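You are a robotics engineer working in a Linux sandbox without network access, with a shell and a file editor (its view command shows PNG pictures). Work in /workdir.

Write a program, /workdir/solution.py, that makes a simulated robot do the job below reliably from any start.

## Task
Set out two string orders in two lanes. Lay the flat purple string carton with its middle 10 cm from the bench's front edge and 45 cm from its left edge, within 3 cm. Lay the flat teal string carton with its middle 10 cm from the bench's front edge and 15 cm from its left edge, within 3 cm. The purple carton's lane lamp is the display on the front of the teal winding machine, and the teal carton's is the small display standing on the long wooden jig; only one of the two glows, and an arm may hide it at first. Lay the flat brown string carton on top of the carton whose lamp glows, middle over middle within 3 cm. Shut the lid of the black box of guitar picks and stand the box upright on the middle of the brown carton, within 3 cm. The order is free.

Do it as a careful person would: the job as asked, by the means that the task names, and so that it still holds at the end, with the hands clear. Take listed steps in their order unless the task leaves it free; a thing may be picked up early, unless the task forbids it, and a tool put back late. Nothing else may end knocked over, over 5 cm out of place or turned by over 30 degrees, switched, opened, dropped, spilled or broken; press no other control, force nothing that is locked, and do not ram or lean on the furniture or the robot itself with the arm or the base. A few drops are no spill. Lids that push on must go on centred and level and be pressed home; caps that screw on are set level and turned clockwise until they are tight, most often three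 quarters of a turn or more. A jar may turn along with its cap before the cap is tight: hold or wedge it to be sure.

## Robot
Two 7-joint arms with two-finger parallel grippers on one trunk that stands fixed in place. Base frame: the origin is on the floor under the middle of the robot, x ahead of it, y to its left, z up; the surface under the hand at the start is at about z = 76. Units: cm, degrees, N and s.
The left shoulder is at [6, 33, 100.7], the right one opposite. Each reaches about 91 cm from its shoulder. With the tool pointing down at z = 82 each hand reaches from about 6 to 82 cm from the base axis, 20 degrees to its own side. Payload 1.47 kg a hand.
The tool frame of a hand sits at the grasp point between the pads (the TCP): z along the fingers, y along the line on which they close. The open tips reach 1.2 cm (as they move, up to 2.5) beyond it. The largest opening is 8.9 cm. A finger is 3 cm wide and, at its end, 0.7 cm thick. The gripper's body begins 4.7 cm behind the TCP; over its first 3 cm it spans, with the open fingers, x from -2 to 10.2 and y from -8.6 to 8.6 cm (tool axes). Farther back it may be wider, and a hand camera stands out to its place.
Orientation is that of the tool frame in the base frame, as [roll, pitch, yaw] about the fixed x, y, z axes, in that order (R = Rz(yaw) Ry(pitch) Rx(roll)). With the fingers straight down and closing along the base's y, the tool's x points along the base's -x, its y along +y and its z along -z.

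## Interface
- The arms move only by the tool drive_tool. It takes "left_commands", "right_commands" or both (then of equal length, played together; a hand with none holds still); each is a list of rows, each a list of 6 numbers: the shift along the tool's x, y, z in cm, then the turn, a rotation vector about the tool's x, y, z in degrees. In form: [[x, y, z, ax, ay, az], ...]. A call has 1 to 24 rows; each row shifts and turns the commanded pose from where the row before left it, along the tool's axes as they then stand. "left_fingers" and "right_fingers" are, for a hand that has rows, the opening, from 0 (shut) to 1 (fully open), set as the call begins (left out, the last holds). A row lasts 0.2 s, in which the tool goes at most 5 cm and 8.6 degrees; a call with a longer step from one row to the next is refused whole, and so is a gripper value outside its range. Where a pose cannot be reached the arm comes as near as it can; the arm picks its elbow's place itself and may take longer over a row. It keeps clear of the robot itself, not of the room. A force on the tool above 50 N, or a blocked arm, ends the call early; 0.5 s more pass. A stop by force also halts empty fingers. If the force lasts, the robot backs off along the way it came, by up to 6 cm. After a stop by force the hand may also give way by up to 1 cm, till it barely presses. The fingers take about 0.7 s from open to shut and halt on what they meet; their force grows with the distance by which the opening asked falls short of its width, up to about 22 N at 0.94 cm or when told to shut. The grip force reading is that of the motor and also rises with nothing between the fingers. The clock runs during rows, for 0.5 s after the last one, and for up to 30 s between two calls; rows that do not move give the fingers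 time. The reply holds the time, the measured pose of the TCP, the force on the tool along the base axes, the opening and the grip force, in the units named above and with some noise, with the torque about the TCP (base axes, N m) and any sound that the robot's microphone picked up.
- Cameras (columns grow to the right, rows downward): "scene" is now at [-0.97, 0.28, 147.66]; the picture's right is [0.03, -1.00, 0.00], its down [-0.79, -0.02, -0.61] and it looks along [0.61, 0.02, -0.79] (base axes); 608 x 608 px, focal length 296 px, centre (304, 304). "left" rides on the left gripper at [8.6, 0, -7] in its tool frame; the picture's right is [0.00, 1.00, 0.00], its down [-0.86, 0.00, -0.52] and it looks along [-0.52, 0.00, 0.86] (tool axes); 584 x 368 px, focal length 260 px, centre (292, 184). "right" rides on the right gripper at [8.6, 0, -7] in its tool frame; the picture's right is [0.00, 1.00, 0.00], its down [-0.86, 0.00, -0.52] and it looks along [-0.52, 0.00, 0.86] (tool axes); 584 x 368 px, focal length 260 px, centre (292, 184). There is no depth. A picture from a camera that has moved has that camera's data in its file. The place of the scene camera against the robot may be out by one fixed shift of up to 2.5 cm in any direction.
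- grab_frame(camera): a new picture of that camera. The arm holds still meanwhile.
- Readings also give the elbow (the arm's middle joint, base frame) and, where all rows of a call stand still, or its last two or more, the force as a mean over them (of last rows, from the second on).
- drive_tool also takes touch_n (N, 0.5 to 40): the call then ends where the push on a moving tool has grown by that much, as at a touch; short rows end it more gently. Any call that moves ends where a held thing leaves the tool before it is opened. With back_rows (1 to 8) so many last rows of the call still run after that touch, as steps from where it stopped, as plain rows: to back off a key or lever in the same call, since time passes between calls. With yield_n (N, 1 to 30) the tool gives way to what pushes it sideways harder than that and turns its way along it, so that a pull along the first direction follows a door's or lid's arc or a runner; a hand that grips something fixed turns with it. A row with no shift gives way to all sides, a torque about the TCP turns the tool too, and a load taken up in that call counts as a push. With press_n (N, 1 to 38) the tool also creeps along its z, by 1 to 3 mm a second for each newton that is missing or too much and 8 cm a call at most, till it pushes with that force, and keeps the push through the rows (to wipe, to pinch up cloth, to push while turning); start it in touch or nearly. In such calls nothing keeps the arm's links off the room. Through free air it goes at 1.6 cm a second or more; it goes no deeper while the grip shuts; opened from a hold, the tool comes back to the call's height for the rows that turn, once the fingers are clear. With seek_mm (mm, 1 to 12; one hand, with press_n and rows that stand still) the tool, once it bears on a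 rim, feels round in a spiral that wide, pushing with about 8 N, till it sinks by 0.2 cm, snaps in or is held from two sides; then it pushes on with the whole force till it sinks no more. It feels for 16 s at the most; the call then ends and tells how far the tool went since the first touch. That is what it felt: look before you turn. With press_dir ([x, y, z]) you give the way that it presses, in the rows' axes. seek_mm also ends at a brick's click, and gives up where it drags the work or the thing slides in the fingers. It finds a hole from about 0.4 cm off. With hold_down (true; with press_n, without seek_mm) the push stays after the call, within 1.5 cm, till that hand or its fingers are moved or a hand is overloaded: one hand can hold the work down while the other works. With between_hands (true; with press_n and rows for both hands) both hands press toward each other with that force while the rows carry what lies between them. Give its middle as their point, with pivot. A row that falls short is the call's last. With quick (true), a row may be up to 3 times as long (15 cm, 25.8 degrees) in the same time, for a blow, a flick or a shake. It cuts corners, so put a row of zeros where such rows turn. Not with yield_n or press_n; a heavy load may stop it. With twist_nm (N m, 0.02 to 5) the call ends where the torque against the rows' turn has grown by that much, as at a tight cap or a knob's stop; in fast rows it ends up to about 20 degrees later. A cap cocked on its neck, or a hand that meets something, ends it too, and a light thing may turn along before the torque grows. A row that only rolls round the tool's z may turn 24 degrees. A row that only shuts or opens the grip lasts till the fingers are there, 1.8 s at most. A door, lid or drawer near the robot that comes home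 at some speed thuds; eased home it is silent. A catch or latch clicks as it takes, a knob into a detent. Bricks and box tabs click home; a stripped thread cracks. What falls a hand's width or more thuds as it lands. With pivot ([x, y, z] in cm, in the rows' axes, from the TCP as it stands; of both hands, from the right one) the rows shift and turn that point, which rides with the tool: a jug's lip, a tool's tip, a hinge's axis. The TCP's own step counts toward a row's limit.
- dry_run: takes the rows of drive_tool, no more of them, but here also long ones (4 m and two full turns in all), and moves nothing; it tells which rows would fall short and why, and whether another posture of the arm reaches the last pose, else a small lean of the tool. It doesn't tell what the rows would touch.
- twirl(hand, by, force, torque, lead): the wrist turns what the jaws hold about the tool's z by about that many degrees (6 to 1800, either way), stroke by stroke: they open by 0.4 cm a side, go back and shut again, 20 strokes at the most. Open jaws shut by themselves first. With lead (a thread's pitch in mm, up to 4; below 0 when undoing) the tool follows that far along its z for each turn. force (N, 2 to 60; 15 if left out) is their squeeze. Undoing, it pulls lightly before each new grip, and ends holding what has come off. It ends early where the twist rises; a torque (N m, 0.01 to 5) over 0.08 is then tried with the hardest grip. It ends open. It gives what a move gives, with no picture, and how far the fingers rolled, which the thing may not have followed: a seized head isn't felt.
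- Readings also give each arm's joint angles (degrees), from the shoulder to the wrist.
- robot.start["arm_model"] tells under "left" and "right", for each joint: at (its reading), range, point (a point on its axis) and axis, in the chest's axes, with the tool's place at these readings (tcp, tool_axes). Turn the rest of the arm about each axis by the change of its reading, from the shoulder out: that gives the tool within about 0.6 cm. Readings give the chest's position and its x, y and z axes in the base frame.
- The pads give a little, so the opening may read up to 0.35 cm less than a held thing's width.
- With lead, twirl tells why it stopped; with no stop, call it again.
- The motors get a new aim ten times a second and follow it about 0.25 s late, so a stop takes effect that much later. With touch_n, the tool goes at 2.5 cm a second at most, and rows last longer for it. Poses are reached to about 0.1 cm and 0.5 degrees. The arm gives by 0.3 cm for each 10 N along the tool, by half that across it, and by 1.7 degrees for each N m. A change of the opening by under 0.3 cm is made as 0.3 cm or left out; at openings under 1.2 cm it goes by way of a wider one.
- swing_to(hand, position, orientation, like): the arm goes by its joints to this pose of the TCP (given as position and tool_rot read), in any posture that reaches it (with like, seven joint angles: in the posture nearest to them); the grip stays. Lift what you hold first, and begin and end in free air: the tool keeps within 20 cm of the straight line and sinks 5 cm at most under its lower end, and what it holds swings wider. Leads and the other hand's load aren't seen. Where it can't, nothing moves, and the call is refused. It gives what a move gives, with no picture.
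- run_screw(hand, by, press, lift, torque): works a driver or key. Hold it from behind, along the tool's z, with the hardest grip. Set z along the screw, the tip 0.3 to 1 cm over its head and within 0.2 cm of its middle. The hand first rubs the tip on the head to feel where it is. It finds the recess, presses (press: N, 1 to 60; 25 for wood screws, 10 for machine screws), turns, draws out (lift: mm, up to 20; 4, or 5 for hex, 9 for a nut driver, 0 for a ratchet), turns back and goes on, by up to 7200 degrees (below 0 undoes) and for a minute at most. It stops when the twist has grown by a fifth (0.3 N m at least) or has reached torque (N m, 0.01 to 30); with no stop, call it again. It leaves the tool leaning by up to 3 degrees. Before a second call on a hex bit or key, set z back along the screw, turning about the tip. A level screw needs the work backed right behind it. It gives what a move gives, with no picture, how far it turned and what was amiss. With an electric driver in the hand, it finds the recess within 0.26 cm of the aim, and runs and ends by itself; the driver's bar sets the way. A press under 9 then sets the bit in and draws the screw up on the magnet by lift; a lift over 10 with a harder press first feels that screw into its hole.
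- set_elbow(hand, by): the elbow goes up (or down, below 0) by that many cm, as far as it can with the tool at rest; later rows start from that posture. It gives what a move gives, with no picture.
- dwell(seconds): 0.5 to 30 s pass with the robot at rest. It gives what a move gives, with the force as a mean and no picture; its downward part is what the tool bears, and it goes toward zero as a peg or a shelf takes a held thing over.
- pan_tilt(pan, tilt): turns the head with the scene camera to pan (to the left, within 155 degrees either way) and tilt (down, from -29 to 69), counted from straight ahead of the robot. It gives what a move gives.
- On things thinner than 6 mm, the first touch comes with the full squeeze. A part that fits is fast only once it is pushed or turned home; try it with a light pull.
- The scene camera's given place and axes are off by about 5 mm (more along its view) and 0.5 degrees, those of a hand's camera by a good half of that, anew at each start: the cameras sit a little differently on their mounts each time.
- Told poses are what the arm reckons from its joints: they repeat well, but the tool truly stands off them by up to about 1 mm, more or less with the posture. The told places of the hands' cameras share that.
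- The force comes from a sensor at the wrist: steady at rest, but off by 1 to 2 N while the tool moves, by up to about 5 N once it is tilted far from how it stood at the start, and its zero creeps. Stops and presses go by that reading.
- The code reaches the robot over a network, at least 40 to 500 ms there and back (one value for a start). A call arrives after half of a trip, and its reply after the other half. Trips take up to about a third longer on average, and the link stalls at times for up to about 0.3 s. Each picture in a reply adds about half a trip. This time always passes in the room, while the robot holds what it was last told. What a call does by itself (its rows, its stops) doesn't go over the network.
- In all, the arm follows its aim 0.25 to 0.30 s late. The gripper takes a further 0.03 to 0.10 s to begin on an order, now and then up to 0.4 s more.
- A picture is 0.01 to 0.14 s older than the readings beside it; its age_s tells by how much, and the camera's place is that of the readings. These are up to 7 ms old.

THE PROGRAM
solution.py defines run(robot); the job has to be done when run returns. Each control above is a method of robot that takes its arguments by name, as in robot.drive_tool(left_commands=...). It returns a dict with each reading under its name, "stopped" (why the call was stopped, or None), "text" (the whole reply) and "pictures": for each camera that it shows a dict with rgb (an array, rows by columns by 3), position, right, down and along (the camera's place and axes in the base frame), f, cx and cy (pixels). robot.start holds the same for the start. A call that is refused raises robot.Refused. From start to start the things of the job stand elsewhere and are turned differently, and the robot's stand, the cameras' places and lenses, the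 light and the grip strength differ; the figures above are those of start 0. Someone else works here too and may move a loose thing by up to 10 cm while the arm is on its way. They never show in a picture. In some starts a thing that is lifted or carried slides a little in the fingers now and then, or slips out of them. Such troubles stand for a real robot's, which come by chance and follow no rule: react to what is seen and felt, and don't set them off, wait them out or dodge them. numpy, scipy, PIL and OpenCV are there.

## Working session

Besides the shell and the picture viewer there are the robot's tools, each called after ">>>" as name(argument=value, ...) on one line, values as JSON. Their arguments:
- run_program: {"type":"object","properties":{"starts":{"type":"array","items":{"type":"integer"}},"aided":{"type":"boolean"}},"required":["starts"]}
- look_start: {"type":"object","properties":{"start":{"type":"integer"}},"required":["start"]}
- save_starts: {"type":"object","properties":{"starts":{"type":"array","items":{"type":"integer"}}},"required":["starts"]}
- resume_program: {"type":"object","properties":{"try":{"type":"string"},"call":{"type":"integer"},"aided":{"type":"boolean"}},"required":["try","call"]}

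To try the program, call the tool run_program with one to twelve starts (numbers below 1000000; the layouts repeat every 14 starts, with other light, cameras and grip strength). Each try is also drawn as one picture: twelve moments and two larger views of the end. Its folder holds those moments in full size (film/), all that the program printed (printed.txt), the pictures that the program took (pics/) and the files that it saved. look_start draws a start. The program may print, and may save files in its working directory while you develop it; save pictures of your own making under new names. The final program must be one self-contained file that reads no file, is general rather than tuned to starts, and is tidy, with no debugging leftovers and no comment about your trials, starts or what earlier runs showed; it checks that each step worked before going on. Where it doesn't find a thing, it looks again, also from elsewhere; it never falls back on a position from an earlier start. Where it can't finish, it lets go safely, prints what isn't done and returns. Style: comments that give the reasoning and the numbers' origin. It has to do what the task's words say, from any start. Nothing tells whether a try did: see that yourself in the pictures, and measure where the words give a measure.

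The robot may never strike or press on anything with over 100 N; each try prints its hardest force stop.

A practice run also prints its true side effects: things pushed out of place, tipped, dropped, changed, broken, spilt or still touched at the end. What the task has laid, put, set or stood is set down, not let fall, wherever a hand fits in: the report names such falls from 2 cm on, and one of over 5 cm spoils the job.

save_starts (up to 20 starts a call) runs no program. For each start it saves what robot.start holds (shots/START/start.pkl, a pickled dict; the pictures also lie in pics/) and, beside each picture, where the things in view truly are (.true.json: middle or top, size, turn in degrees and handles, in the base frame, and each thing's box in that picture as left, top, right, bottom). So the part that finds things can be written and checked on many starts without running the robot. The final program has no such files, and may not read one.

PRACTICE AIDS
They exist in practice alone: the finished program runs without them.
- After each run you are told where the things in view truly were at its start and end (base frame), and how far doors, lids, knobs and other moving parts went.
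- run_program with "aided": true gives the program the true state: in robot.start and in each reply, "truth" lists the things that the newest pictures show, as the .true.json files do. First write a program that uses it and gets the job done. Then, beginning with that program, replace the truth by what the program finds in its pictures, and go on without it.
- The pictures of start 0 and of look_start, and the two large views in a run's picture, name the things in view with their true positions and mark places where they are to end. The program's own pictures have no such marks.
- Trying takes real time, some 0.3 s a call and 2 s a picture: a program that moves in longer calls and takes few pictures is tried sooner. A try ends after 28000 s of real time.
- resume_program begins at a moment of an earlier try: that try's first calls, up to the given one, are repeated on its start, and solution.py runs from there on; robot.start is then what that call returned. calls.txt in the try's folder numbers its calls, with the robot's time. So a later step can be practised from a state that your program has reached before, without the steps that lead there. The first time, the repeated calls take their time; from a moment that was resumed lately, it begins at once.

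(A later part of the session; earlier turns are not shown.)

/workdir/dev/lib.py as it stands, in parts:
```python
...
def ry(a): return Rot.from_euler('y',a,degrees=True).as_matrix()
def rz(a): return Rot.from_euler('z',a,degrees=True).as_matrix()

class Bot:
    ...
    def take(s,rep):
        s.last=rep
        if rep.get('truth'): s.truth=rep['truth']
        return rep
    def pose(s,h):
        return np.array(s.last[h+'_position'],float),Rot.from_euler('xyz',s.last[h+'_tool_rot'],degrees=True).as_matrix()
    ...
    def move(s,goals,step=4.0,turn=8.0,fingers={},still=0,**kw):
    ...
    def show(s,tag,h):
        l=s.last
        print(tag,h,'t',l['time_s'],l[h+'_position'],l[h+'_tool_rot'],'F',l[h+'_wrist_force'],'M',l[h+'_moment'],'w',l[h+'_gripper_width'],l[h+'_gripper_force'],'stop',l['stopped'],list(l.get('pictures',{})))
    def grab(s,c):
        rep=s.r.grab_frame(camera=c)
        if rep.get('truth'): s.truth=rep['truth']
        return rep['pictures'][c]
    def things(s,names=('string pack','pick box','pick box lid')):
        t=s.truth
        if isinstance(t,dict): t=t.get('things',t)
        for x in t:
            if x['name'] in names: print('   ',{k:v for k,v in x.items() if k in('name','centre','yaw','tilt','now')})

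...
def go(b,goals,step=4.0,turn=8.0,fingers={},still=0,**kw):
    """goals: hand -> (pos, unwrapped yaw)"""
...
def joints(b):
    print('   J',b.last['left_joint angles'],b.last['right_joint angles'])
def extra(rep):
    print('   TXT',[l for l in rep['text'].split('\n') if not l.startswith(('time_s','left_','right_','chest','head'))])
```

>>> run_program(starts=[7], aided=true)

```text
start 7: the program ran to its end; ended at 48 s after 33 calls; force stops 0; side effects: string pack is still touched; picture: runs/004_start7/film.png
truly, at the start (base frame, cm): string pack middle [59.8, 25.4, 76.4], turned 177.0 degrees; workbench top [74.6, -12.5, 76.0], turned -90.0 degrees; string pack middle [43.7, 9.7, 76.4], turned 92.0 degrees; string pack middle [45.4, -10.2, 76.4], turned 179.0 degrees; pick box lid middle [46.6, -38.7, 82.9], turned to 100.1 degrees (shut 0.0, open 110.0); pick box middle [48.2, -43.8, 77.3], turned 17.0 degrees; guitar pick middle [47.5, -45.7, 76.5], turned 49.0 degrees; felt dauber middle [67.5, -37.5, 78.0], turned -38.0 degrees; wax tin middle [70.0, -27.0, 77.0], turned -90.0 degrees; jig tuning key middle [65.8, 6.2, 77.5], turned to 0.0 degrees (shut 0.0, open 360.0); sanding stick middle [69.2, -17.2, 76.6], turned -12.0 degrees; sanding block middle [70.5, -8.0, 77.4], turned -127.0 degrees
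truly, at the end (base frame, cm): string pack middle [59.8, 25.4, 76.4], turned 177.0 degrees; string pack middle [43.7, 9.7, 77.8], turned 90.0 degrees; string pack middle [45.4, -10.2, 76.4], turned 179.0 degrees; pick box lid middle [48.5, -43.9, 79.1], turned to -0.0 degrees (shut 0.0, open 110.0); pick box middle [48.5, -43.9, 77.3], turned 17.0 degrees; string jig middle [70.8, 25.0, 79.3], turned -90.0 degrees; sanding stick middle [69.2, -17.2, 76.6], turned -12.0 degrees; pickup bobbin middle [81.7, -4.0, 76.8], turned -126.0 degrees; control plate middle [83.5, 37.0, 76.1], turned -85.0 degrees
truly, parts that move: pick box lid turns from 0 (shut) to 110 (open) degrees: 100.1 at the start, -0 to 100.1 on the way, -0 at the end; jig tuning key turns from 0 (shut) to 360 (open) degrees: 0 at the start, 0 to 0 on the way, 0 at the end; test button slides from 0 (shut) to 3 (open) mm: -0 at the start, -0 to -0 on the way, -0 at the end; tester switch turns from -11 (shut) to 11 (open) degrees: -11 at the start, -11 to -11 on the way, -11 at the end; speed dial turns from 0 (shut) to 120 (open) degrees: 0 at the start, 0 to 0 on the way, 0 at the end; winder switch turns from -11 (shut) to 11 (open) degrees: -11 at the start, -11 to -11 on the way, -11 at the end
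 112.2, -8.5, 55.7, 138.7]
   TXT ["left joints allow a turn about the tool's z of: [280.0, -110.0]", "right joints allow a turn about the tool's z of: [40.0, -350.0]"]
low left t 39.9 [43.65, 17.53, 78.84] [179.9, 0.3, 90.0] F [-0.1, 0.1, 0.2] M [-0.01, -0.02, 0.01] w 6.68 0.0 stop None []
low right t 39.9 [43.65, 1.91, 78.96] [-179.9, 0.0, -90.2] F [0.0, 0.3, -0.1] M [-0.04, 0.01, 0.0] w 6.68 0.0 stop None []
   TXT ["left joints allow a turn about the tool's z of: [330.0, -50.0]", "right joints allow a turn about the tool's z of: [80.0, -350.0]"]
low left t 41.6 [43.71, 17.45, 78.11] [179.9, -0.2, 90.0] F [0.0, 0.3, 0.0] M [-0.05, -0.01, 0.0] w 6.68 0.1 stop None []
low right t 41.6 [43.81, 1.91, 78.13] [-179.9, 0.0, -90.2] F [-0.2, -0.1, 0.2] M [0.02, -0.03, 0.0] w 6.68 0.1 stop None []
   TXT ["left joints allow a turn about the tool's z of: [330.0, -50.0]", "right joints allow a turn about the tool's z of: [80.0, -350.0]"]
in left t 43.3 [43.74, 16.64, 78.14] [179.9, -0.2, 90.0] F [-0.3, 0.3, 0.1] M [-0.03, -0.04, 0.0] w 6.68 0.1 stop None []
in right t 43.3 [43.68, 2.72, 78.04] [-179.9, 0.0, -89.8] F [0.1, 0.0, 0.1] M [0.0, 0.01, 0.0] w 6.68 0.1 stop None []
   TXT ["left joints allow a turn about the tool's z of: [340.0, -50.0]", "right joints allow a turn about the tool's z of: [80.0, -350.0]"]
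sq left t 45.5 [43.75, 16.38, 78.13] [179.9, -0.4, 90.2] F [0.2, 5.0, 0.8] M [-0.01, -0.01, 0.0] w 6.68 0.1 stop None []
sq right t 45.5 [43.7, 2.93, 78.03] [180.0, -0.3, -89.8] F [-0.7, -4.6, 0.2] M [-0.06, 0.0, 0.04] w 6.68 0.1 stop None []
   TXT ["left joints allow a turn about the tool's z of: [340.0, -50.0]", "right joints allow a turn about the tool's z of: [80.0, -350.0]"]
up left t 47.2 [43.76, 16.44, 79.59] [-180.0, -0.2, 90.0] F [0.3, 4.9, -0.2] M [0.06, -0.07, 0.08] w 6.71 0.1 stop None []
up right t 47.2 [43.69, 2.98, 79.41] [180.0, -0.3, -89.9] F [-0.4, -4.8, -0.5] M [-0.07, 0.07, -0.05] w 6.68 0.1 stop None []
   TXT ["left joints allow a turn about the tool's z of: [340.0, -50.0]", "right joints allow a turn about the tool's z of: [80.0, -350.0]"]
    {'name': 'string pack', 'centre': [59.8, 25.4, 76.4], 'yaw': 177.0, 'tilt': 0}
    {'name': 'string pack', 'centre': [43.7, 9.7, 77.8], 'yaw': 90.0, 'tilt': 0}
    {'name': 'string pack', 'centre': [45.4, -10.2, 76.4], 'yaw': 179.0, 'tilt': 0}
    {'name': 'pick box lid', 'centre': [48.5, -43.9, 79.1], 'now': -0.0}
    {'name': 'pick box', 'centre': [48.5, -43.9, 77.3], 'yaw': 17.0, 'tilt': 0}
```

```bash
cd /workdir; cut -c1-420 $(ls -d runs/*start7 | tail -1)/printed.txt
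```

```text
   TXT []
   J [-27.2, -33.5, -4.5, 133.4, -2.6, 79.8, -0.5] [74.5, -41.8, -43.6, 127.9, -27.4, 85.5, -138.5]
   TXT []
   J [-27.1, -33.5, -4.5, 133.4, -2.6, 79.8, -0.6] [-29.2, -31.1, -5.4, 131.9, -2.7, 79.0, -3.3]
above right t 12.3 [45.74, -35.93, 94.47] [-179.9, 0.4, 16.8] F [-0.1, 0.1, 0.0] M [0.0, -0.01, 0.0] w 0.0 21.3 stop None []
   J [-27.1, -33.5, -4.5, 133.4, -2.6, 79.8, -0.6] [-10.3, -11.9, 5.9, 133.3, 1.3, 58.9, -22.1]
behind right t 16.9 [45.81, -35.8, 87.51] [-180.0, 0.0, 17.3] F [-0.3, -0.1, 0.1] M [0.02, -0.04, 0.0] w 0.0 21.8 stop None []
push right t 18.6 [46.66, -38.75, 87.44] [-180.0, -0.1, 16.8] F [0.1, 0.0, -0.2] M [0.0, 0.01, 0.0] w 0.0 22.0 stop None []
   TXT ["right joints allow a turn about the tool's z of: [200.0, -150.0]"]
    {'name': 'pick box lid', 'centre': [47.0, -40.0, 83.1], 'now': 82.4}
    {'name': 'pick box', 'centre': [48.2, -43.8, 77.3], 'yaw': 17.0, 'tilt': 0}
push right t 20.2 [47.27, -40.68, 87.45] [-180.0, -0.1, 16.8] F [0.1, 0.0, 0.0] M [0.01, 0.01, 0.0] w 0.0 22.2 stop None []
   TXT ["right joints allow a turn about the tool's z of: [200.0, -140.0]"]
    {'name': 'pick box lid', 'centre': [47.4, -41.1, 82.8], 'now': 66.8}
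    {'name': 'pick box', 'centre': [48.2, -43.8, 77.3], 'yaw': 17.0, 'tilt': 0}
push right t 21.8 [47.8, -42.52, 86.86] [-180.0, 0.0, 17.4] F [0.1, 0.1, 0.0] M [-0.02, 0.01, -0.01] w 0.0 22.0 stop None []
   TXT ["right joints allow a turn about the tool's z of: [200.0, -140.0]"]
    {'name': 'pick box lid', 'centre': [47.7, -42.0, 82.3], 'now': 51.9}
    {'name': 'pick box', 'centre': [48.2, -43.8, 77.3], 'yaw': 17.0, 'tilt': 0}
push right t 23.7 [48.35, -44.43, 85.46] [180.0, 0.0, 16.9] F [-0.1, 0.1, 0.3] M [-0.02, -0.02, 0.0] w 0.0 22.4 stop None []
   TXT ["right joints allow a turn about the tool's z of: [200.0, -140.0]"]
    {'name': 'pick box lid', 'centre': [48.0, -43.0, 81.4], 'now': 32.9}
    {'name': 'pick box', 'centre': [48.2, -43.8, 77.3], 'yaw': 17.0, 'tilt': 0}
push right t 25.3 [48.76, -45.48, 83.98] [179.9, 0.0, 16.9] F [-0.2, 0.0, 0.3] M [0.0, -0.02, 0.0] w 0.0 21.8 stop None []
   TXT ["right joints allow a turn about the tool's z of: [210.0, -140.0]"]
    {'name': 'pick box lid', 'centre': [48.1, -43.6, 80.4], 'now': 18.1}
    {'name': 'pick box', 'centre': [48.2, -43.8, 77.3], 'yaw': 17.0, 'tilt': 0}
touch right t 29.1 [48.82, -45.69, 81.84] [179.9, 0.0, 16.9] F [-0.4, 0.2, 0.3] M [0.0, -0.01, 0.0] w 0.0 21.3 stop stopped in row 14 (right hand): the force on the tool changed by as much as was asked; the commanded pose now lies on the row's line, as far along as the tool got []
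   TXT ["right joints allow a turn about the tool's z of: [210.0, -140.0]", 'heard: thud', "stopped in row 14 (right hand): the force on the tool changed by as much as was asked; the commanded pose now lies on the row's line, as far along as the tool got"]
    {'name': 'pick box lid', 'centre': [48.4, -43.9, 79.1], 'now': -0.0}
    {'name': 'pick box', 'centre': [48.3, -43.8, 77.3], 'yaw': 17.0, 'tilt': 0}
press right t 31.5 [49.0, -45.73, 81.8] [-180.0, -0.2, 17.3] F [-2.4, 0.3, 12.0] M [-0.05, 0.05, -0.02] w 0.0 20.9 stop None []
   TXT ["right joints allow a turn about the tool's z of: [250.0, -150.0]"]
    {'name': 'pick box lid', 'centre': [48.5, -43.9, 79.1], 'now': -0.0}
    {'name': 'pick box', 'centre': [48.5, -43.9, 77.3], 'yaw': 17.0, 'tilt': 0}
    {'name': 'pick box lid', 'centre': [48.5, -43.9, 79.1], 'now': -0.0}
    {'name': 'pick box', 'centre': [48.5, -43.9, 77.3], 'yaw': 17.0, 'tilt': 0}
both left t 36.9 [43.77, 17.38, 89.96] [-179.9, -0.2, 90.1] F [0.4, -0.1, 0.0] M [0.02, 0.03, 0.01] w 6.68 0.0 stop None []
both right t 36.9 [43.77, 2.09, 90.11] [179.6, 0.0, -89.8] F [0.1, 0.2, 0.0] M [-0.02, 0.01, -0.01] w 6.68 0.1 stop None []
   J [-27.1, -9.8, 48.7, 135.7, 9.1, 51.3, 105.5] [14.7, 14.6, 30.1, 112.2, -8.5, 55.7, 138.7]
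   TXT ["left joints allow a turn about the tool's z of: [280.0, -110.0]", "right joints allow a turn about the tool's z of: [40.0, -350.0]"]
low left t 39.9 [43.65, 17.53, 78.84] [179.9, 0.3, 90.0] F [-0.1, 0.1, 0.2] M [-0.01, -0.02, 0.01] w 6.68 0.0 stop None []
low right t 39.9 [43.65, 1.91, 78.96] [-179.9, 0.0, -90.2] F [0.0, 0.3, -0.1] M [-0.04, 0.01, 0.0] w 6.68 0.0 stop None []
   TXT ["left joints allow a turn about the tool's z of: [330.0, -50.0]", "right joints allow a turn about the tool's z of: [80.0, -350.0]"]
low left t 41.6 [43.71, 17.45, 78.11] [179.9, -0.2, 90.0] F [0.0, 0.3, 0.0] M [-0.05, -0.01, 0.0] w 6.68 0.1 stop None []
low right t 41.6 [43.81, 1.91, 78.13] [-179.9, 0.0, -90.2] F [-0.2, -0.1, 0.2] M [0.02, -0.03, 0.0] w 6.68 0.1 stop None []
   TXT ["left joints allow a turn about the tool's z of: [330.0, -50.0]", "right joints allow a turn about the tool's z of: [80.0, -350.0]"]
in left t 43.3 [43.74, 16.64, 78.14] [179.9, -0.2, 90.0] F [-0.3, 0.3, 0.1] M [-0.03, -0.04, 0.0] w 6.68 0.1 stop None []
in right t 43.3 [43.68, 2.72, 78.04] [-179.9, 0.0, -89.8] F [0.1, 0.0, 0.1] M [0.0, 0.01, 0.0] w 6.68 0.1 stop None []
   TXT ["left joints allow a turn about the tool's z of: [340.0, -50.0]", "right joints allow a turn about the tool's z of: [80.0, -350.0]"]
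sq left t 45.5 [43.75, 16.38, 78.13] [179.9, -0.4, 90.2] F [0.2, 5.0, 0.8] M [-0.01, -0.01, 0.0] w 6.68 0.1 stop None []
sq right t 45.5 [43.7, 2.93, 78.03] [180.0, -0.3, -89.8] F [-0.7, -4.6, 0.2] M [-0.06, 0.0, 0.04] w 6.68 0.1 stop None []
   TXT ["left joints allow a turn about the tool's z of: [340.0, -50.0]", "right joints allow a turn about the tool's z of: [80.0, -350.0]"]
up left t 47.2 [43.76, 16.44, 79.59] [-180.0, -0.2, 90.0] F [0.3, 4.9, -0.2] M [0.06, -0.07, 0.08] w 6.71 0.1 stop None []
up right t 47.2 [43.69, 2.98, 79.41] [180.0, -0.3, -89.9] F [-0.4, -4.8, -0.5] M [-0.07, 0.07, -0.05] w 6.68 0.1 stop None []
   TXT ["left joints allow a turn about the tool's z of: [340.0, -50.0]", "right joints allow a turn about the tool's z of: [80.0, -350.0]"]
    {'name': 'string pack', 'centre': [59.8, 25.4, 76.4], 'yaw': 177.0, 'tilt': 0}
    {'name': 'string pack', 'centre': [43.7, 9.7, 77.8], 'yaw': 90.0, 'tilt': 0}
    {'name': 'string pack', 'centre': [45.4, -10.2, 76.4], 'yaw': 179.0, 'tilt': 0}
    {'name': 'pick box lid', 'centre': [48.5, -43.9, 79.1], 'now': -0.0}
    {'name': 'pick box', 'centre': [48.5, -43.9, 77.3], 'yaw': 17.0, 'tilt': 0}
```

```bash
cd /workdir; cat > dev/e3.py <<'E'
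def run(robot):
    b=Bot(robot)
    def both(d,step=1.0,**kw):
        d=np.array(d,float); n=int(np.ceil(np.linalg.norm(d)/step))
        rows={h+'_commands':[list(map(float,b.pose(h)[1].T@d/n))+[0,0,0]]*n for h in('left','right')}
        rep=b.take(robot.drive_tool(**rows,press_n=5,between_hands=True,**kw)); b.show('c','left'); b.show('c','right');extra(rep)
    both([1.7,-19.9,0],2.0); b.grab('left'); b.things(('string pack',))
    both([0,0,-0.5],0.2); b.grab('left'); b.things(('string pack',))
    pl,_=b.pose('left'); pr,_=b.pose('right')
    go(b,{'left':(pl+[0,1,0],270),'right':(pr+[0,-1,0],90)},step=0.3); b.show('rel','left'); b.show('rel','right')
    go(b,{'left':(pl+[0,1,10],270),'right':(pr+[0,-1,10],90)}); b.grab('left'); b.things(('string pack',))
    go(b,{'left':([45.4,-10.2,90],180),'right':([35,-50,100],150)},fingers={'left':0.6}); b.grab('left')
    go(b,{'left':([45.4,-10.2,81],180)})
    go(b,{'left':([45.4,-10.2,78],180)},step=0.25,touch_n=2); b.show('touch','left')
    p,R=b.pose('left')
    go(b,{'left':(p+[0,3,0],180)},step=0.5,press_n=4); b.show('drag','left')
    go(b,{'left':(p+[0,3,10],180)}); b.grab('left'); b.things(('string pack',))
    # push stack from the right side
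    go(b,{'left':([45.4,-10.2-8,88],90)},fingers={'left':0.75})
    go(b,{'left':([45.4,-10.2-8,79],90)},step=2,still=2)
    go(b,{'left':([45.4,-10.2-8,78.15],90)},step=0.3,still=2); b.show('low','left')
    go(b,{'left':([45.4,35-6.75,78.15],90)},step=2); b.show('pushed','left')
    go(b,{'left':([45.4,34-6.75,78.15],90)},step=1)
    go(b,{'left':([45.4,34-6.75,90],90)}); b.grab('left'); b.things(('string pack',))
    # box
    c=[48.5,-43.9]
    go(b,{'right':([*c,88],107+180-180)},fingers={'right':1.0}); b.grab('right')
    go(b,{'right':([*c,78.9],107)},step=1.5,touch_n=4); b.show('down','right'); b.grab('right')
    go(b,{'right':([*c,78.9],107)},fingers={'right':0.6},still=5); b.show('grip','right'); b.grab('right')
    go(b,{'right':([*c,80],107)},step=0.5); b.show('lift','right'); b.things(('pick box','pick box lid'))
    go(b,{'right':([46,-5,80],180)},step=3); b.show('carry','right'); b.grab('right'); b.things(('pick box','pick box lid'))
    rep=go(b,{'right':([46,-5,78],180)},step=0.2,touch_n=2); b.show('set','right'); extra(rep)
    p,R=b.pose('right')
    go(b,{'right':(p,180)},fingers={'right':1.0},still=4); b.show('open','right')
    go(b,{'right':(p+[0,0,12],180)}); b.grab('right'); b.things(('pick box','pick box lid'))
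E
cat dev/lib.py dev/e3.py > solution.py
```

```text
(no output)
```

>>> resume_program(try="runs/004_start7", call=33, aided=true)

```text
start 7: the program ran to its end; ended at 103 s after 34 calls; force stops 0; side effects: none; picture: runs/005_start7/film.png
truly, at the start (base frame, cm): string pack middle [59.8, 25.4, 76.4], turned 177.0 degrees; workbench top [74.6, -12.5, 76.0], turned -90.0 degrees; string pack middle [43.7, 9.7, 76.4], turned 92.0 degrees; string pack middle [45.4, -10.2, 76.4], turned 179.0 degrees; pick box lid middle [46.6, -38.7, 82.9], turned to 100.1 degrees (shut 0.0, open 110.0); pick box middle [48.2, -43.8, 77.3], turned 17.0 degrees; guitar pick middle [47.5, -45.7, 76.5], turned 49.0 degrees; felt dauber middle [67.5, -37.5, 78.0], turned -38.0 degrees; wax tin middle [70.0, -27.0, 77.0], turned -90.0 degrees; jig tuning key middle [65.8, 6.2, 77.5], turned to 0.0 degrees (shut 0.0, open 360.0); sanding stick middle [69.2, -17.2, 76.6], turned -12.0 degrees; sanding block middle [70.5, -8.0, 77.4], turned -127.0 degrees
truly, at the end (base frame, cm): string pack middle [59.8, 25.4, 76.4], turned 177.0 degrees; string pack middle [44.2, 45.4, 76.4], turned 90.0 degrees; string pack middle [45.4, 34.9, 76.4], turned 180.0 degrees; pick box lid middle [46.1, -5.0, 79.1], turned to -0.0 degrees (shut 0.0, open 110.0); pick box middle [46.0, -5.0, 77.3], turned 90.0 degrees; string jig middle [70.8, 25.0, 79.3], turned -90.0 degrees; sanding stick middle [69.2, -17.2, 76.6], turned -12.0 degrees; wax tin middle [70.0, -27.0, 77.0], turned -90.0 degrees; pickup bobbin middle [80.5, 6.0, 76.8], turned -68.0 degrees; felt dauber middle [67.5, -37.5, 78.0], turned -38.0 degrees; control plate middle [83.5, 37.0,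 76.1], turned -85.0 degrees
truly, parts that move: pick box lid turns from 0 (shut) to 110 (open) degrees: 100.1 at the start, -0 to 100.1 on the way, -0 at the end; jig tuning key turns from 0 (shut) to 360 (open) degrees: 0 at the start, 0 to 0 on the way, 0 at the end; speed dial turns from 0 (shut) to 120 (open) degrees: 0 at the start, 0 to 0 on the way, 0 at the end; winder switch turns from -11 (shut) to 11 (open) degrees: -11 at the start, -11 to -11 on the way, -11 at the end; reset button slides from 0 (shut) to 3 (open) mm: -0 at the start, -0 to -0 on the way, -0 at the end; new fret slides from 0 (shut) to 2 (open) mm: 0 at the start, 0 to 0 on the way, 0 at the end
s the tool got []
drag left t 64.9 [45.39, -7.35, 79.01] [179.8, 0.0, -0.4] F [-0.8, -0.5, 3.7] M [0.1, 0.03, 0.0] w 5.33 0.7 stop None []
    {'name': 'string pack', 'centre': [59.8, 25.4, 76.4], 'yaw': 177.0, 'tilt': 0}
    {'name': 'string pack', 'centre': [44.1, 4.8, 76.4], 'yaw': 89.0, 'tilt': 0}
    {'name': 'string pack', 'centre': [45.4, -7.5, 76.4], 'yaw': 179.0, 'tilt': 0}
low left t 73.5 [45.34, -18.15, 78.19] [-179.7, 0.0, -90.1] F [-0.1, -0.1, 0.3] M [0.01, -0.03, 0.0] w 6.68 0.1 stop None []
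pushed left t 79.0 [45.44, 28.13, 78.25] [179.8, -0.1, -90.2] F [-0.1, 0.1, 0.2] M [-0.06, -0.03, -0.01] w 6.68 0.0 stop None []
    {'name': 'string pack', 'centre': [59.8, 25.4, 76.4], 'yaw': 177.0, 'tilt': 0}
    {'name': 'string pack', 'centre': [44.2, 45.4, 76.4], 'yaw': 90.0, 'tilt': 0}
    {'name': 'string pack', 'centre': [45.4, 34.9, 76.4], 'yaw': 180.0, 'tilt': 0}
down right t 88.9 [48.44, -43.84, 78.88] [-179.9, 0.0, -73.0] F [0.2, -0.2, 0.1] M [0.03, 0.02, -0.01] w 8.87 0.1 stop None []
grip right t 91.9 [48.53, -43.87, 78.91] [-179.9, 0.0, -73.0] F [0.0, 0.0, 0.2] M [-0.01, -0.02, -0.02] w 7.0 27.5 stop None []
lift right t 93.5 [48.51, -43.87, 79.92] [179.6, 0.1, -73.0] F [-0.1, 0.2, -0.5] M [-0.03, -0.02, -0.01] w 7.0 27.3 stop None []
    {'name': 'pick box lid', 'centre': [48.5, -43.9, 80.1], 'now': -0.0}
    {'name': 'pick box', 'centre': [48.5, -43.9, 78.4], 'yaw': 17.0, 'tilt': 1}
carry right t 96.8 [46.05, -5.06, 80.01] [-179.8, -0.1, 0.2] F [0.1, -0.8, -0.7] M [0.12, 0.0, -0.01] w 7.0 27.0 stop None []
    {'name': 'pick box lid', 'centre': [46.1, -5.0, 80.2], 'now': -0.0}
    {'name': 'pick box', 'centre': [46.0, -5.0, 78.5], 'yaw': 90.0, 'tilt': 0}
set right t 99.4 [46.0, -4.99, 78.95] [179.7, -0.1, 0.2] F [-0.2, -0.1, 0.3] M [0.05, 0.01, -0.01] w 7.0 26.2 stop stopped in row 8 (right hand): the force on the tool changed by as much as was asked; the commanded pose now lies on the row's line, as far along as the tool got []
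   TXT ["right joints allow a turn about the tool's z of: [180.0, -250.0]", "stopped in row 8 (right hand): the force on the tool changed by as much as was asked; the commanded pose now lies on the row's line, as far along as the tool got"]
open right t 101.1 [46.0, -4.99, 78.95] [179.8, 0.0, -0.3] F [-0.2, -0.1, 0.1] M [0.03, -0.03, -0.01] w 8.87 0.0 stop None []
    {'name': 'pick box lid', 'centre': [46.1, -5.0, 79.1], 'now': -0.0}
    {'name': 'pick box', 'centre': [46.0, -5.0, 77.3], 'yaw': 90.0, 'tilt': 0}
```

```bash
cd /workdir; cut -c1-220 $(ls -d runs/* | tail -1)/printed.txt | grep -v "joints allow"
```

```text
c left t 50.3 [45.44, -4.24, 79.69] [-179.9, -0.1, 89.9] F [-0.1, 0.3, 0.0] M [-0.04, -0.02, 0.0] w 6.68 0.1 stop None []
c right t 50.3 [45.4, -16.05, 79.41] [-179.9, 0.1, -89.8] F [0.1, 0.2, 0.0] M [-0.01, 0.02, 0.0] w 6.68 0.1 stop None []
    {'name': 'string pack', 'centre': [59.8, 25.4, 76.4], 'yaw': 177.0, 'tilt': 0}
    {'name': 'string pack', 'centre': [44.1, 4.8, 76.4], 'yaw': 89.0, 'tilt': 0}
    {'name': 'string pack', 'centre': [45.4, -10.2, 76.4], 'yaw': 179.0, 'tilt': 0}
c left t 51.9 [45.5, -4.74, 79.17] [-180.0, 0.4, 90.1] F [0.2, 4.0, 0.7] M [-0.38, -0.02, 0.02] w 6.68 0.0 stop None []
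c right t 51.9 [45.46, -15.63, 78.9] [-179.9, 0.4, -89.9] F [-0.3, -3.5, -0.5] M [0.26, 0.01, -0.01] w 6.68 0.1 stop None []
    {'name': 'string pack', 'centre': [59.8, 25.4, 76.4], 'yaw': 177.0, 'tilt': 0}
    {'name': 'string pack', 'centre': [44.1, 4.8, 76.4], 'yaw': 89.0, 'tilt': 0}
    {'name': 'string pack', 'centre': [45.4, -10.2, 76.4], 'yaw': 179.0, 'tilt': 0}
rel left t 53.7 [45.4, -3.94, 79.24] [-180.0, -0.1, 89.9] F [-0.1, 0.1, -0.1] M [-0.02, -0.02, 0.0] w 6.68 0.1 stop None []
rel right t 53.7 [45.37, -16.51, 78.92] [-179.9, 0.0, -89.8] F [0.0, 0.1, 0.1] M [-0.02, 0.0, 0.0] w 6.68 0.1 stop None []
    {'name': 'string pack', 'centre': [59.8, 25.4, 76.4], 'yaw': 177.0, 'tilt': 0}
    {'name': 'string pack', 'centre': [44.1, 4.8, 76.4], 'yaw': 89.0, 'tilt': 0}
    {'name': 'string pack', 'centre': [45.4, -10.2, 76.4], 'yaw': 179.0, 'tilt': 0}
touch left t 63.0 [45.41, -10.25, 79.01] [179.8, 0.1, 0.1] F [-0.1, 0.3, 0.1] M [-0.04, -0.02, 0.0] w 5.33 0.0 stop stopped in row 11 (left hand): the force on the tool changed by as much as was asked; the commanded pose
drag left t 64.9 [45.39, -7.35, 79.01] [179.8, 0.0, -0.4] F [-0.8, -0.5, 3.7] M [0.1, 0.03, 0.0] w 5.33 0.7 stop None []
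    {'name': 'string pack', 'centre': [59.8, 25.4, 76.4], 'yaw': 177.0, 'tilt': 0}
    {'name': 'string pack', 'centre': [44.1, 4.8, 76.4], 'yaw': 89.0, 'tilt': 0}
    {'name': 'string pack', 'centre': [45.4, -7.5, 76.4], 'yaw': 179.0, 'tilt': 0}
low left t 73.5 [45.34, -18.15, 78.19] [-179.7, 0.0, -90.1] F [-0.1, -0.1, 0.3] M [0.01, -0.03, 0.0] w 6.68 0.1 stop None []
pushed left t 79.0 [45.44, 28.13, 78.25] [179.8, -0.1, -90.2] F [-0.1, 0.1, 0.2] M [-0.06, -0.03, -0.01] w 6.68 0.0 stop None []
    {'name': 'string pack', 'centre': [59.8, 25.4, 76.4], 'yaw': 177.0, 'tilt': 0}
    {'name': 'string pack', 'centre': [44.2, 45.4, 76.4], 'yaw': 90.0, 'tilt': 0}
    {'name': 'string pack', 'centre': [45.4, 34.9, 76.4], 'yaw': 180.0, 'tilt': 0}
down right t 88.9 [48.44, -43.84, 78.88] [-179.9, 0.0, -73.0] F [0.2, -0.2, 0.1] M [0.03, 0.02, -0.01] w 8.87 0.1 stop None []
grip right t 91.9 [48.53, -43.87, 78.91] [-179.9, 0.0, -73.0] F [0.0, 0.0, 0.2] M [-0.01, -0.02, -0.02] w 7.0 27.5 stop None []
lift right t 93.5 [48.51, -43.87, 79.92] [179.6, 0.1, -73.0] F [-0.1, 0.2, -0.5] M [-0.03, -0.02, -0.01] w 7.0 27.3 stop None []
    {'name': 'pick box lid', 'centre': [48.5, -43.9, 80.1], 'now': -0.0}
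    {'name': 'pick box', 'centre': [48.5, -43.9, 78.4], 'yaw': 17.0, 'tilt': 1}
carry right t 96.8 [46.05, -5.06, 80.01] [-179.8, -0.1, 0.2] F [0.1, -0.8, -0.7] M [0.12, 0.0, -0.01] w 7.0 27.0 stop None []
    {'name': 'pick box lid', 'centre': [46.1, -5.0, 80.2], 'now': -0.0}
    {'name': 'pick box', 'centre': [46.0, -5.0, 78.5], 'yaw': 90.0, 'tilt': 0}
set right t 99.4 [46.0, -4.99, 78.95] [179.7, -0.1, 0.2] F [-0.2, -0.1, 0.3] M [0.05, 0.01, -0.01] w 7.0 26.2 stop stopped in row 8 (right hand): the force on the tool changed by as much as was asked; the commanded pose 
open right t 101.1 [46.0, -4.99, 78.95] [179.8, 0.0, -0.3] F [-0.2, -0.1, 0.1] M [0.03, -0.03, -0.01] w 8.87 0.0 stop None []
    {'name': 'pick box lid', 'centre': [46.1, -5.0, 79.1], 'now': -0.0}
    {'name': 'pick box', 'centre': [46.0, -5.0, 77.3], 'yaw': 90.0, 'tilt': 0}
```

```bash
cd /workdir; cat > dev/e4.py <<'E'
def run(robot):
    b=Bot(robot)
    def both(d,step=1.0,f=10,**kw):
        d=np.array(d,float); n=max(1,int(np.ceil(np.linalg.norm(d)/step))) if np.any(d) else 4
        rows={h+'_commands':[list(map(float,b.pose(h)[1].T@d/n))+[0,0,0]]*n for h in('left','right')}
        rep=b.take(robot.drive_tool(**rows,press_n=f,between_hands=True,**kw)); l=b.last
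        print(d,step,f,'t',l['time_s'],np.round(np.array(l['left_position'])-l['right_position'],2),l['left_position'],l['left_wrist_force'],l['right_wrist_force'],l['stopped'],[x for x in rep['text'].split('\n') if 'heard' in x])
    def see(): b.grab('left'); print([ (x['centre'],x['yaw'],x['tilt']) for x in b.truth if x['name']=='string pack'])
    both([0,0,0]); 
    both([0,-6,0],0.3); both([0,6,0],0.5); see()
    both([6,0,0],0.5); both([-6,0,0],1.0); see()
    both([0,-10,0],0.5); both([1.7,-9.9,0],0.5); see()
    both([0,0,-0.5],0.1); see()
    both([0,0,-0.3],0.1); see()
    pl,_=b.pose('left'); pr,_=b.pose('right')
    go(b,{'left':(pl+[0,1,0],270),'right':(pr+[0,-1,0],90)},step=0.3); b.show('rel','left'); b.show('rel','right')
    go(b,{'left':(pl+[0,1,10],270),'right':(pr+[0,-1,10],90)}); see()
    go(b,{'left':([45.4,-10.2,90],180),'right':([35,-50,100],150)},fingers={'left':0.6}); 
    go(b,{'left':([45.4,-10.2,81],180)})
    go(b,{'left':([45.4,-10.2,78],180)},step=0.25,touch_n=2); b.show('touch','left')
    p,R=b.pose('left')
    go(b,{'left':(p+[0,2,0],180)},step=0.5,press_n=4); b.show('drag','left')
    go(b,{'left':(p+[0,2,10],180)}); see()
    # push stack from the right side
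    go(b,{'left':([45.4,-10.2-8,88],90)},fingers={'left':0.75})
    go(b,{'left':([45.4,-10.2-8,79],90)},step=2,still=2)
    go(b,{'left':([45.4,-10.2-8,78.15],90)},step=0.3,still=2); b.show('low','left')
    go(b,{'left':([45.4,35-6.75,78.15],90)},step=2); b.show('pushed','left')
    go(b,{'left':([45.4,34-6.75,78.15],90)},step=1)
    go(b,{'left':([45.4,34-6.75,90],90)}); see()
E
cat dev/lib.py dev/e4.py > solution.py
```

```text
(no output)
```

>>> resume_program(try="runs/004_start7", call=33, aided=true)

```text
start 7: the program ran to its end; ended at 106 s after 30 calls; force stops 0; side effects: none; picture: runs/006_start7/film.png
truly, at the start (base frame, cm): string pack middle [59.8, 25.4, 76.4], turned 177.0 degrees; workbench top [74.6, -12.5, 76.0], turned -90.0 degrees; string pack middle [43.7, 9.7, 76.4], turned 92.0 degrees; string pack middle [45.4, -10.2, 76.4], turned 179.0 degrees; pick box lid middle [46.6, -38.7, 82.9], turned to 100.1 degrees (shut 0.0, open 110.0); pick box middle [48.2, -43.8, 77.3], turned 17.0 degrees; guitar pick middle [47.5, -45.7, 76.5], turned 49.0 degrees; felt dauber middle [67.5, -37.5, 78.0], turned -38.0 degrees; wax tin middle [70.0, -27.0, 77.0], turned -90.0 degrees; jig tuning key middle [65.8, 6.2, 77.5], turned to 0.0 degrees (shut 0.0, open 360.0); sanding stick middle [69.2, -17.2, 76.6], turned -12.0 degrees; sanding block middle [70.5, -8.0, 77.4], turned -127.0 degrees
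truly, at the end (base frame, cm): string pack middle [59.8, 25.4, 76.4], turned 177.0 degrees; workbench top [74.6, -12.5, 76.0], turned -90.0 degrees; string pack middle [45.4, 35.1, 77.2], turned 91.0 degrees; string pack middle [45.3, 35.1, 76.4], turned 180.0 degrees; pick box lid middle [48.5, -43.9, 79.1], turned to -0.0 degrees (shut 0.0, open 110.0); pick box middle [48.5, -43.9, 77.3], turned 17.0 degrees; string jig middle [70.8, 25.0, 79.3], turned -90.0 degrees; jack test block middle [67.5, -59.5, 77.1], turned -118.0 degrees; felt dauber middle [67.5, -37.5, 78.0], turned -38.0 degrees; control plate middle [83.5, 37.0, 76.1], turned -85.0 degrees; polishing pad middle [71.5, -48.5, 77.3]; pickup bobbin middle [80.5, 6.0, 76.8], turned -68.0 degrees
truly, parts that move: pick box lid turns from 0 (shut) to 110 (open) degrees: 100.1 at the start, -0 to 100.1 on the way, -0 at the end; jig tuning key turns from 0 (shut) to 360 (open) degrees: 0 at the start, 0 to 0 on the way, 0 at the end; new fret slides from 0 (shut) to 2 (open) mm: 0 at the start, 0 to 0 on the way, 0 at the end
 16.37, 79.51] [0.9, 10.2, -0.2] [-1.1, -10.4, -0.2] None []
[ 0. -6.  0.] 0.3 10 t 53.8 [ 0.05 13.41  0.2 ] [43.81, 10.4, 79.54] [0.9, 9.7, 0.1] [-1.2, -9.5, -0.3] None []
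[0. 6. 0.] 0.5 10 t 56.9 [ 0.04 13.35  0.11] [43.76, 16.26, 79.52] [0.8, 10.4, -0.2] [-0.9, -10.8, -0.3] None []
[([59.8, 25.4, 76.4], 177.0, 0), ([43.7, 9.6, 77.8], 90.0, 0), ([45.4, -10.2, 76.4], 179.0, 0)]
[6. 0. 0.] 0.5 10 t 60.3 [ 0.04 13.38  0.16] [49.8, 16.36, 79.56] [0.5, 9.8, -0.5] [-0.7, -9.4, -0.1] None []
[-6.  0.  0.] 1.0 10 t 62.2 [ 0.   13.36  0.14] [43.78, 16.34, 79.56] [1.2, 10.3, -0.4] [-0.9, -10.3, 0.0] None []
[([59.8, 25.4, 76.4], 177.0, 0), ([43.8, 9.7, 77.8], 90.0, 0), ([45.4, -10.2, 76.4], 179.0, 0)]
[  0. -10.   0.] 0.5 10 t 67.2 [ 0.05 13.39  0.2 ] [43.75, 6.45, 79.46] [0.4, 10.3, -0.5] [-0.6, -9.7, 0.0] None []
[ 1.7 -9.9  0. ] 0.5 10 t 72.1 [ 0.1  13.39  0.26] [45.54, -3.42, 79.55] [-0.4, 10.3, -0.2] [0.5, -10.2, -0.2] None []
[([45.5, -10.1, 77.8], 90.0, 1), ([45.4, -10.2, 76.4], 179.0, 0)]
[ 0.   0.  -0.5] 0.1 10 t 74.2 [ 0.1  13.4   0.29] [45.55, -3.39, 79.13] [-0.5, 10.4, -0.2] [0.3, -10.3, 0.0] None []
[([45.5, -10.1, 77.3], 90.0, 1), ([45.4, -10.2, 76.4], 179.0, 0)]
[ 0.   0.  -0.3] 0.1 10 t 75.8 [ 0.02 13.37  0.15] [45.54, -3.39, 78.93] [0.3, 10.9, 1.0] [-0.8, -10.1, 5.2] None []
[([45.5, -10.1, 77.2], 90.0, 0), ([45.4, -10.2, 76.4], 179.0, 0)]
rel left t 77.8 [45.36, -3.02, 79.09] [-179.9, 0.9, 89.7] F [0.0, 0.0, 0.1] M [-0.01, -0.01, 0.01] w 6.68 0.1 stop None []
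rel right t 77.8 [45.45, -17.11, 78.73] [180.0, 0.4, -89.8] F [-0.4, 1.0, 3.0] M [0.05, 0.01, 0.01] w 6.68 0.3 stop None []
[([45.4, -10.4, 77.2], 90.0, 0), ([45.3, -10.5, 76.4], 179.0, 0)]
touch left t 86.9 [45.42, -10.18, 79.83] [179.8, 0.2, 0.0] F [-0.1, 0.2, 0.6] M [0.02, -0.01, 0.01] w 5.27 0.4 stop stopped in row 7 (left hand): the force on the tool changed by as much as was asked; the commanded pose now lies on the row's line, as far along as the tool got []
drag left t 88.4 [45.38, -8.31, 79.82] [-180.0, -0.3, -0.1] F [-0.1, -1.7, 4.0] M [-0.05, 0.06, 0.03] w 5.33 0.7 stop None []
[([45.4, -8.7, 77.2], 90.0, 0), ([45.4, -8.9, 76.4], 179.0, 0)]
low left t 97.1 [45.37, -18.24, 78.18] [179.9, 0.0, -89.9] F [0.1, 0.3, 0.1] M [-0.04, 0.02, 0.0] w 6.68 0.1 stop None []
pushed left t 102.6 [45.43, 28.25, 78.08] [-179.9, -0.3, -90.1] F [0.0, 0.1, 0.1] M [-0.02, -0.01, 0.0] w 6.68 0.0 stop None []
[([59.8, 25.4, 76.4], 177.0, 0), ([45.4, 35.1, 77.2], 91.0, 0), ([45.3, 35.1, 76.4], 180.0, 0)]
```

```bash
cd /workdir; cut -c1-220 $(ls -d runs/* | tail -1)/printed.txt | grep -v "joints allow"
```

```text
[0. 0. 0.] 1.0 10 t 49.1 [ 0.06 13.39  0.22] [43.75, 16.37, 79.51] [0.9, 10.2, -0.2] [-1.1, -10.4, -0.2] None []
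[ 0. -6.  0.] 0.3 10 t 53.8 [ 0.05 13.41  0.2 ] [43.81, 10.4, 79.54] [0.9, 9.7, 0.1] [-1.2, -9.5, -0.3] None []
[0. 6. 0.] 0.5 10 t 56.9 [ 0.04 13.35  0.11] [43.76, 16.26, 79.52] [0.8, 10.4, -0.2] [-0.9, -10.8, -0.3] None []
[([59.8, 25.4, 76.4], 177.0, 0), ([43.7, 9.6, 77.8], 90.0, 0), ([45.4, -10.2, 76.4], 179.0, 0)]
[6. 0. 0.] 0.5 10 t 60.3 [ 0.04 13.38  0.16] [49.8, 16.36, 79.56] [0.5, 9.8, -0.5] [-0.7, -9.4, -0.1] None []
[-6.  0.  0.] 1.0 10 t 62.2 [ 0.   13.36  0.14] [43.78, 16.34, 79.56] [1.2, 10.3, -0.4] [-0.9, -10.3, 0.0] None []
[([59.8, 25.4, 76.4], 177.0, 0), ([43.8, 9.7, 77.8], 90.0, 0), ([45.4, -10.2, 76.4], 179.0, 0)]
[  0. -10.   0.] 0.5 10 t 67.2 [ 0.05 13.39  0.2 ] [43.75, 6.45, 79.46] [0.4, 10.3, -0.5] [-0.6, -9.7, 0.0] None []
[ 1.7 -9.9  0. ] 0.5 10 t 72.1 [ 0.1  13.39  0.26] [45.54, -3.42, 79.55] [-0.4, 10.3, -0.2] [0.5, -10.2, -0.2] None []
[([45.5, -10.1, 77.8], 90.0, 1), ([45.4, -10.2, 76.4], 179.0, 0)]
[ 0.   0.  -0.5] 0.1 10 t 74.2 [ 0.1  13.4   0.29] [45.55, -3.39, 79.13] [-0.5, 10.4, -0.2] [0.3, -10.3, 0.0] None []
[([45.5, -10.1, 77.3], 90.0, 1), ([45.4, -10.2, 76.4], 179.0, 0)]
[ 0.   0.  -0.3] 0.1 10 t 75.8 [ 0.02 13.37  0.15] [45.54, -3.39, 78.93] [0.3, 10.9, 1.0] [-0.8, -10.1, 5.2] None []
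[([45.5, -10.1, 77.2], 90.0, 0), ([45.4, -10.2, 76.4], 179.0, 0)]
rel left t 77.8 [45.36, -3.02, 79.09] [-179.9, 0.9, 89.7] F [0.0, 0.0, 0.1] M [-0.01, -0.01, 0.01] w 6.68 0.1 stop None []
rel right t 77.8 [45.45, -17.11, 78.73] [180.0, 0.4, -89.8] F [-0.4, 1.0, 3.0] M [0.05, 0.01, 0.01] w 6.68 0.3 stop None []
[([45.4, -10.4, 77.2], 90.0, 0), ([45.3, -10.5, 76.4], 179.0, 0)]
touch left t 86.9 [45.42, -10.18, 79.83] [179.8, 0.2, 0.0] F [-0.1, 0.2, 0.6] M [0.02, -0.01, 0.01] w 5.27 0.4 stop stopped in row 7 (left hand): the force on the tool changed by as much as was asked; the commanded pose 
drag left t 88.4 [45.38, -8.31, 79.82] [-180.0, -0.3, -0.1] F [-0.1, -1.7, 4.0] M [-0.05, 0.06, 0.03] w 5.33 0.7 stop None []
[([45.4, -8.7, 77.2], 90.0, 0), ([45.4, -8.9, 76.4], 179.0, 0)]
low left t 97.1 [45.37, -18.24, 78.18] [179.9, 0.0, -89.9] F [0.1, 0.3, 0.1] M [-0.04, 0.02, 0.0] w 6.68 0.1 stop None []
pushed left t 102.6 [45.43, 28.25, 78.08] [-179.9, -0.3, -90.1] F [0.0, 0.1, 0.1] M [-0.02, -0.01, 0.0] w 6.68 0.0 stop None []
[([59.8, 25.4, 76.4], 177.0, 0), ([45.4, 35.1, 77.2], 91.0, 0), ([45.3, 35.1, 76.4], 180.0, 0)]
```

```bash
cd /workdir; cat > dev/c1.py <<'E'
import pickle
def att(h,t=0.0): return rz(h)@ry(-t)@np.diag([1.,-1.,-1.])
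def cam_pose(target,height,h,t):
    R=att(h,t); d=R[:,0]*[1,1,0]; d/=np.linalg.norm(d)
    back=np.tan(np.radians(31.1-t-14))*height
    cam=np.array([target[0],target[1],76+height])+d*back
    return cam-R@[8.6,0,-7],R
def run(robot):
    b=Bot(robot); out=[]
    def shot(c,tag):
        p=b.grab(c); out.append((tag,c,p,b.truth))
    for h,p,hd in (('left',[32,50,108],30),('right',[32,-50,108],-30)):
        b.take(robot.swing_to(hand=h,position=p,orientation=[180,0,hd],like=[-30,-25,0,125,0,80,0]))
    joints(b)
    b.take(robot.pan_tilt(pan=8,tilt=42)); shot('scene','scene')
    T=list(robot.start['truth'])+list(b.truth)
    bench=[t for t in T if t['name']=='workbench'][0]; front=bench['top'][0]-38.4; left=bench['top'][1]+62.5
    b.move({'left':cam_pose([front+15,left-25],48,0,15),'right':cam_pose([front+15,left-75],48,0,15)},still=2); joints(b); b.show('s','left'); b.show('s','right')
    shot('left','survey'); T+=b.truth; shot('right','survey'); T+=b.truth
    box=[t for t in T if t['name']=='pick box'][0]['centre']
    packs=sorted({tuple(t['centre']) for t in T if t['name']=='string pack'},key=lambda c:-c[1])
    b.move({'left':cam_pose(packs[1],24,-20,15),'right':cam_pose(box,28,0,15)},still=2); b.show('c','left'); b.show('c','right')
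    shot('left','close'); shot('right','close')
    pickle.dump(out,open('data.pkl','wb'))
E
cat dev/lib.py dev/c1.py > solution.py
```

```text
(no output)
```

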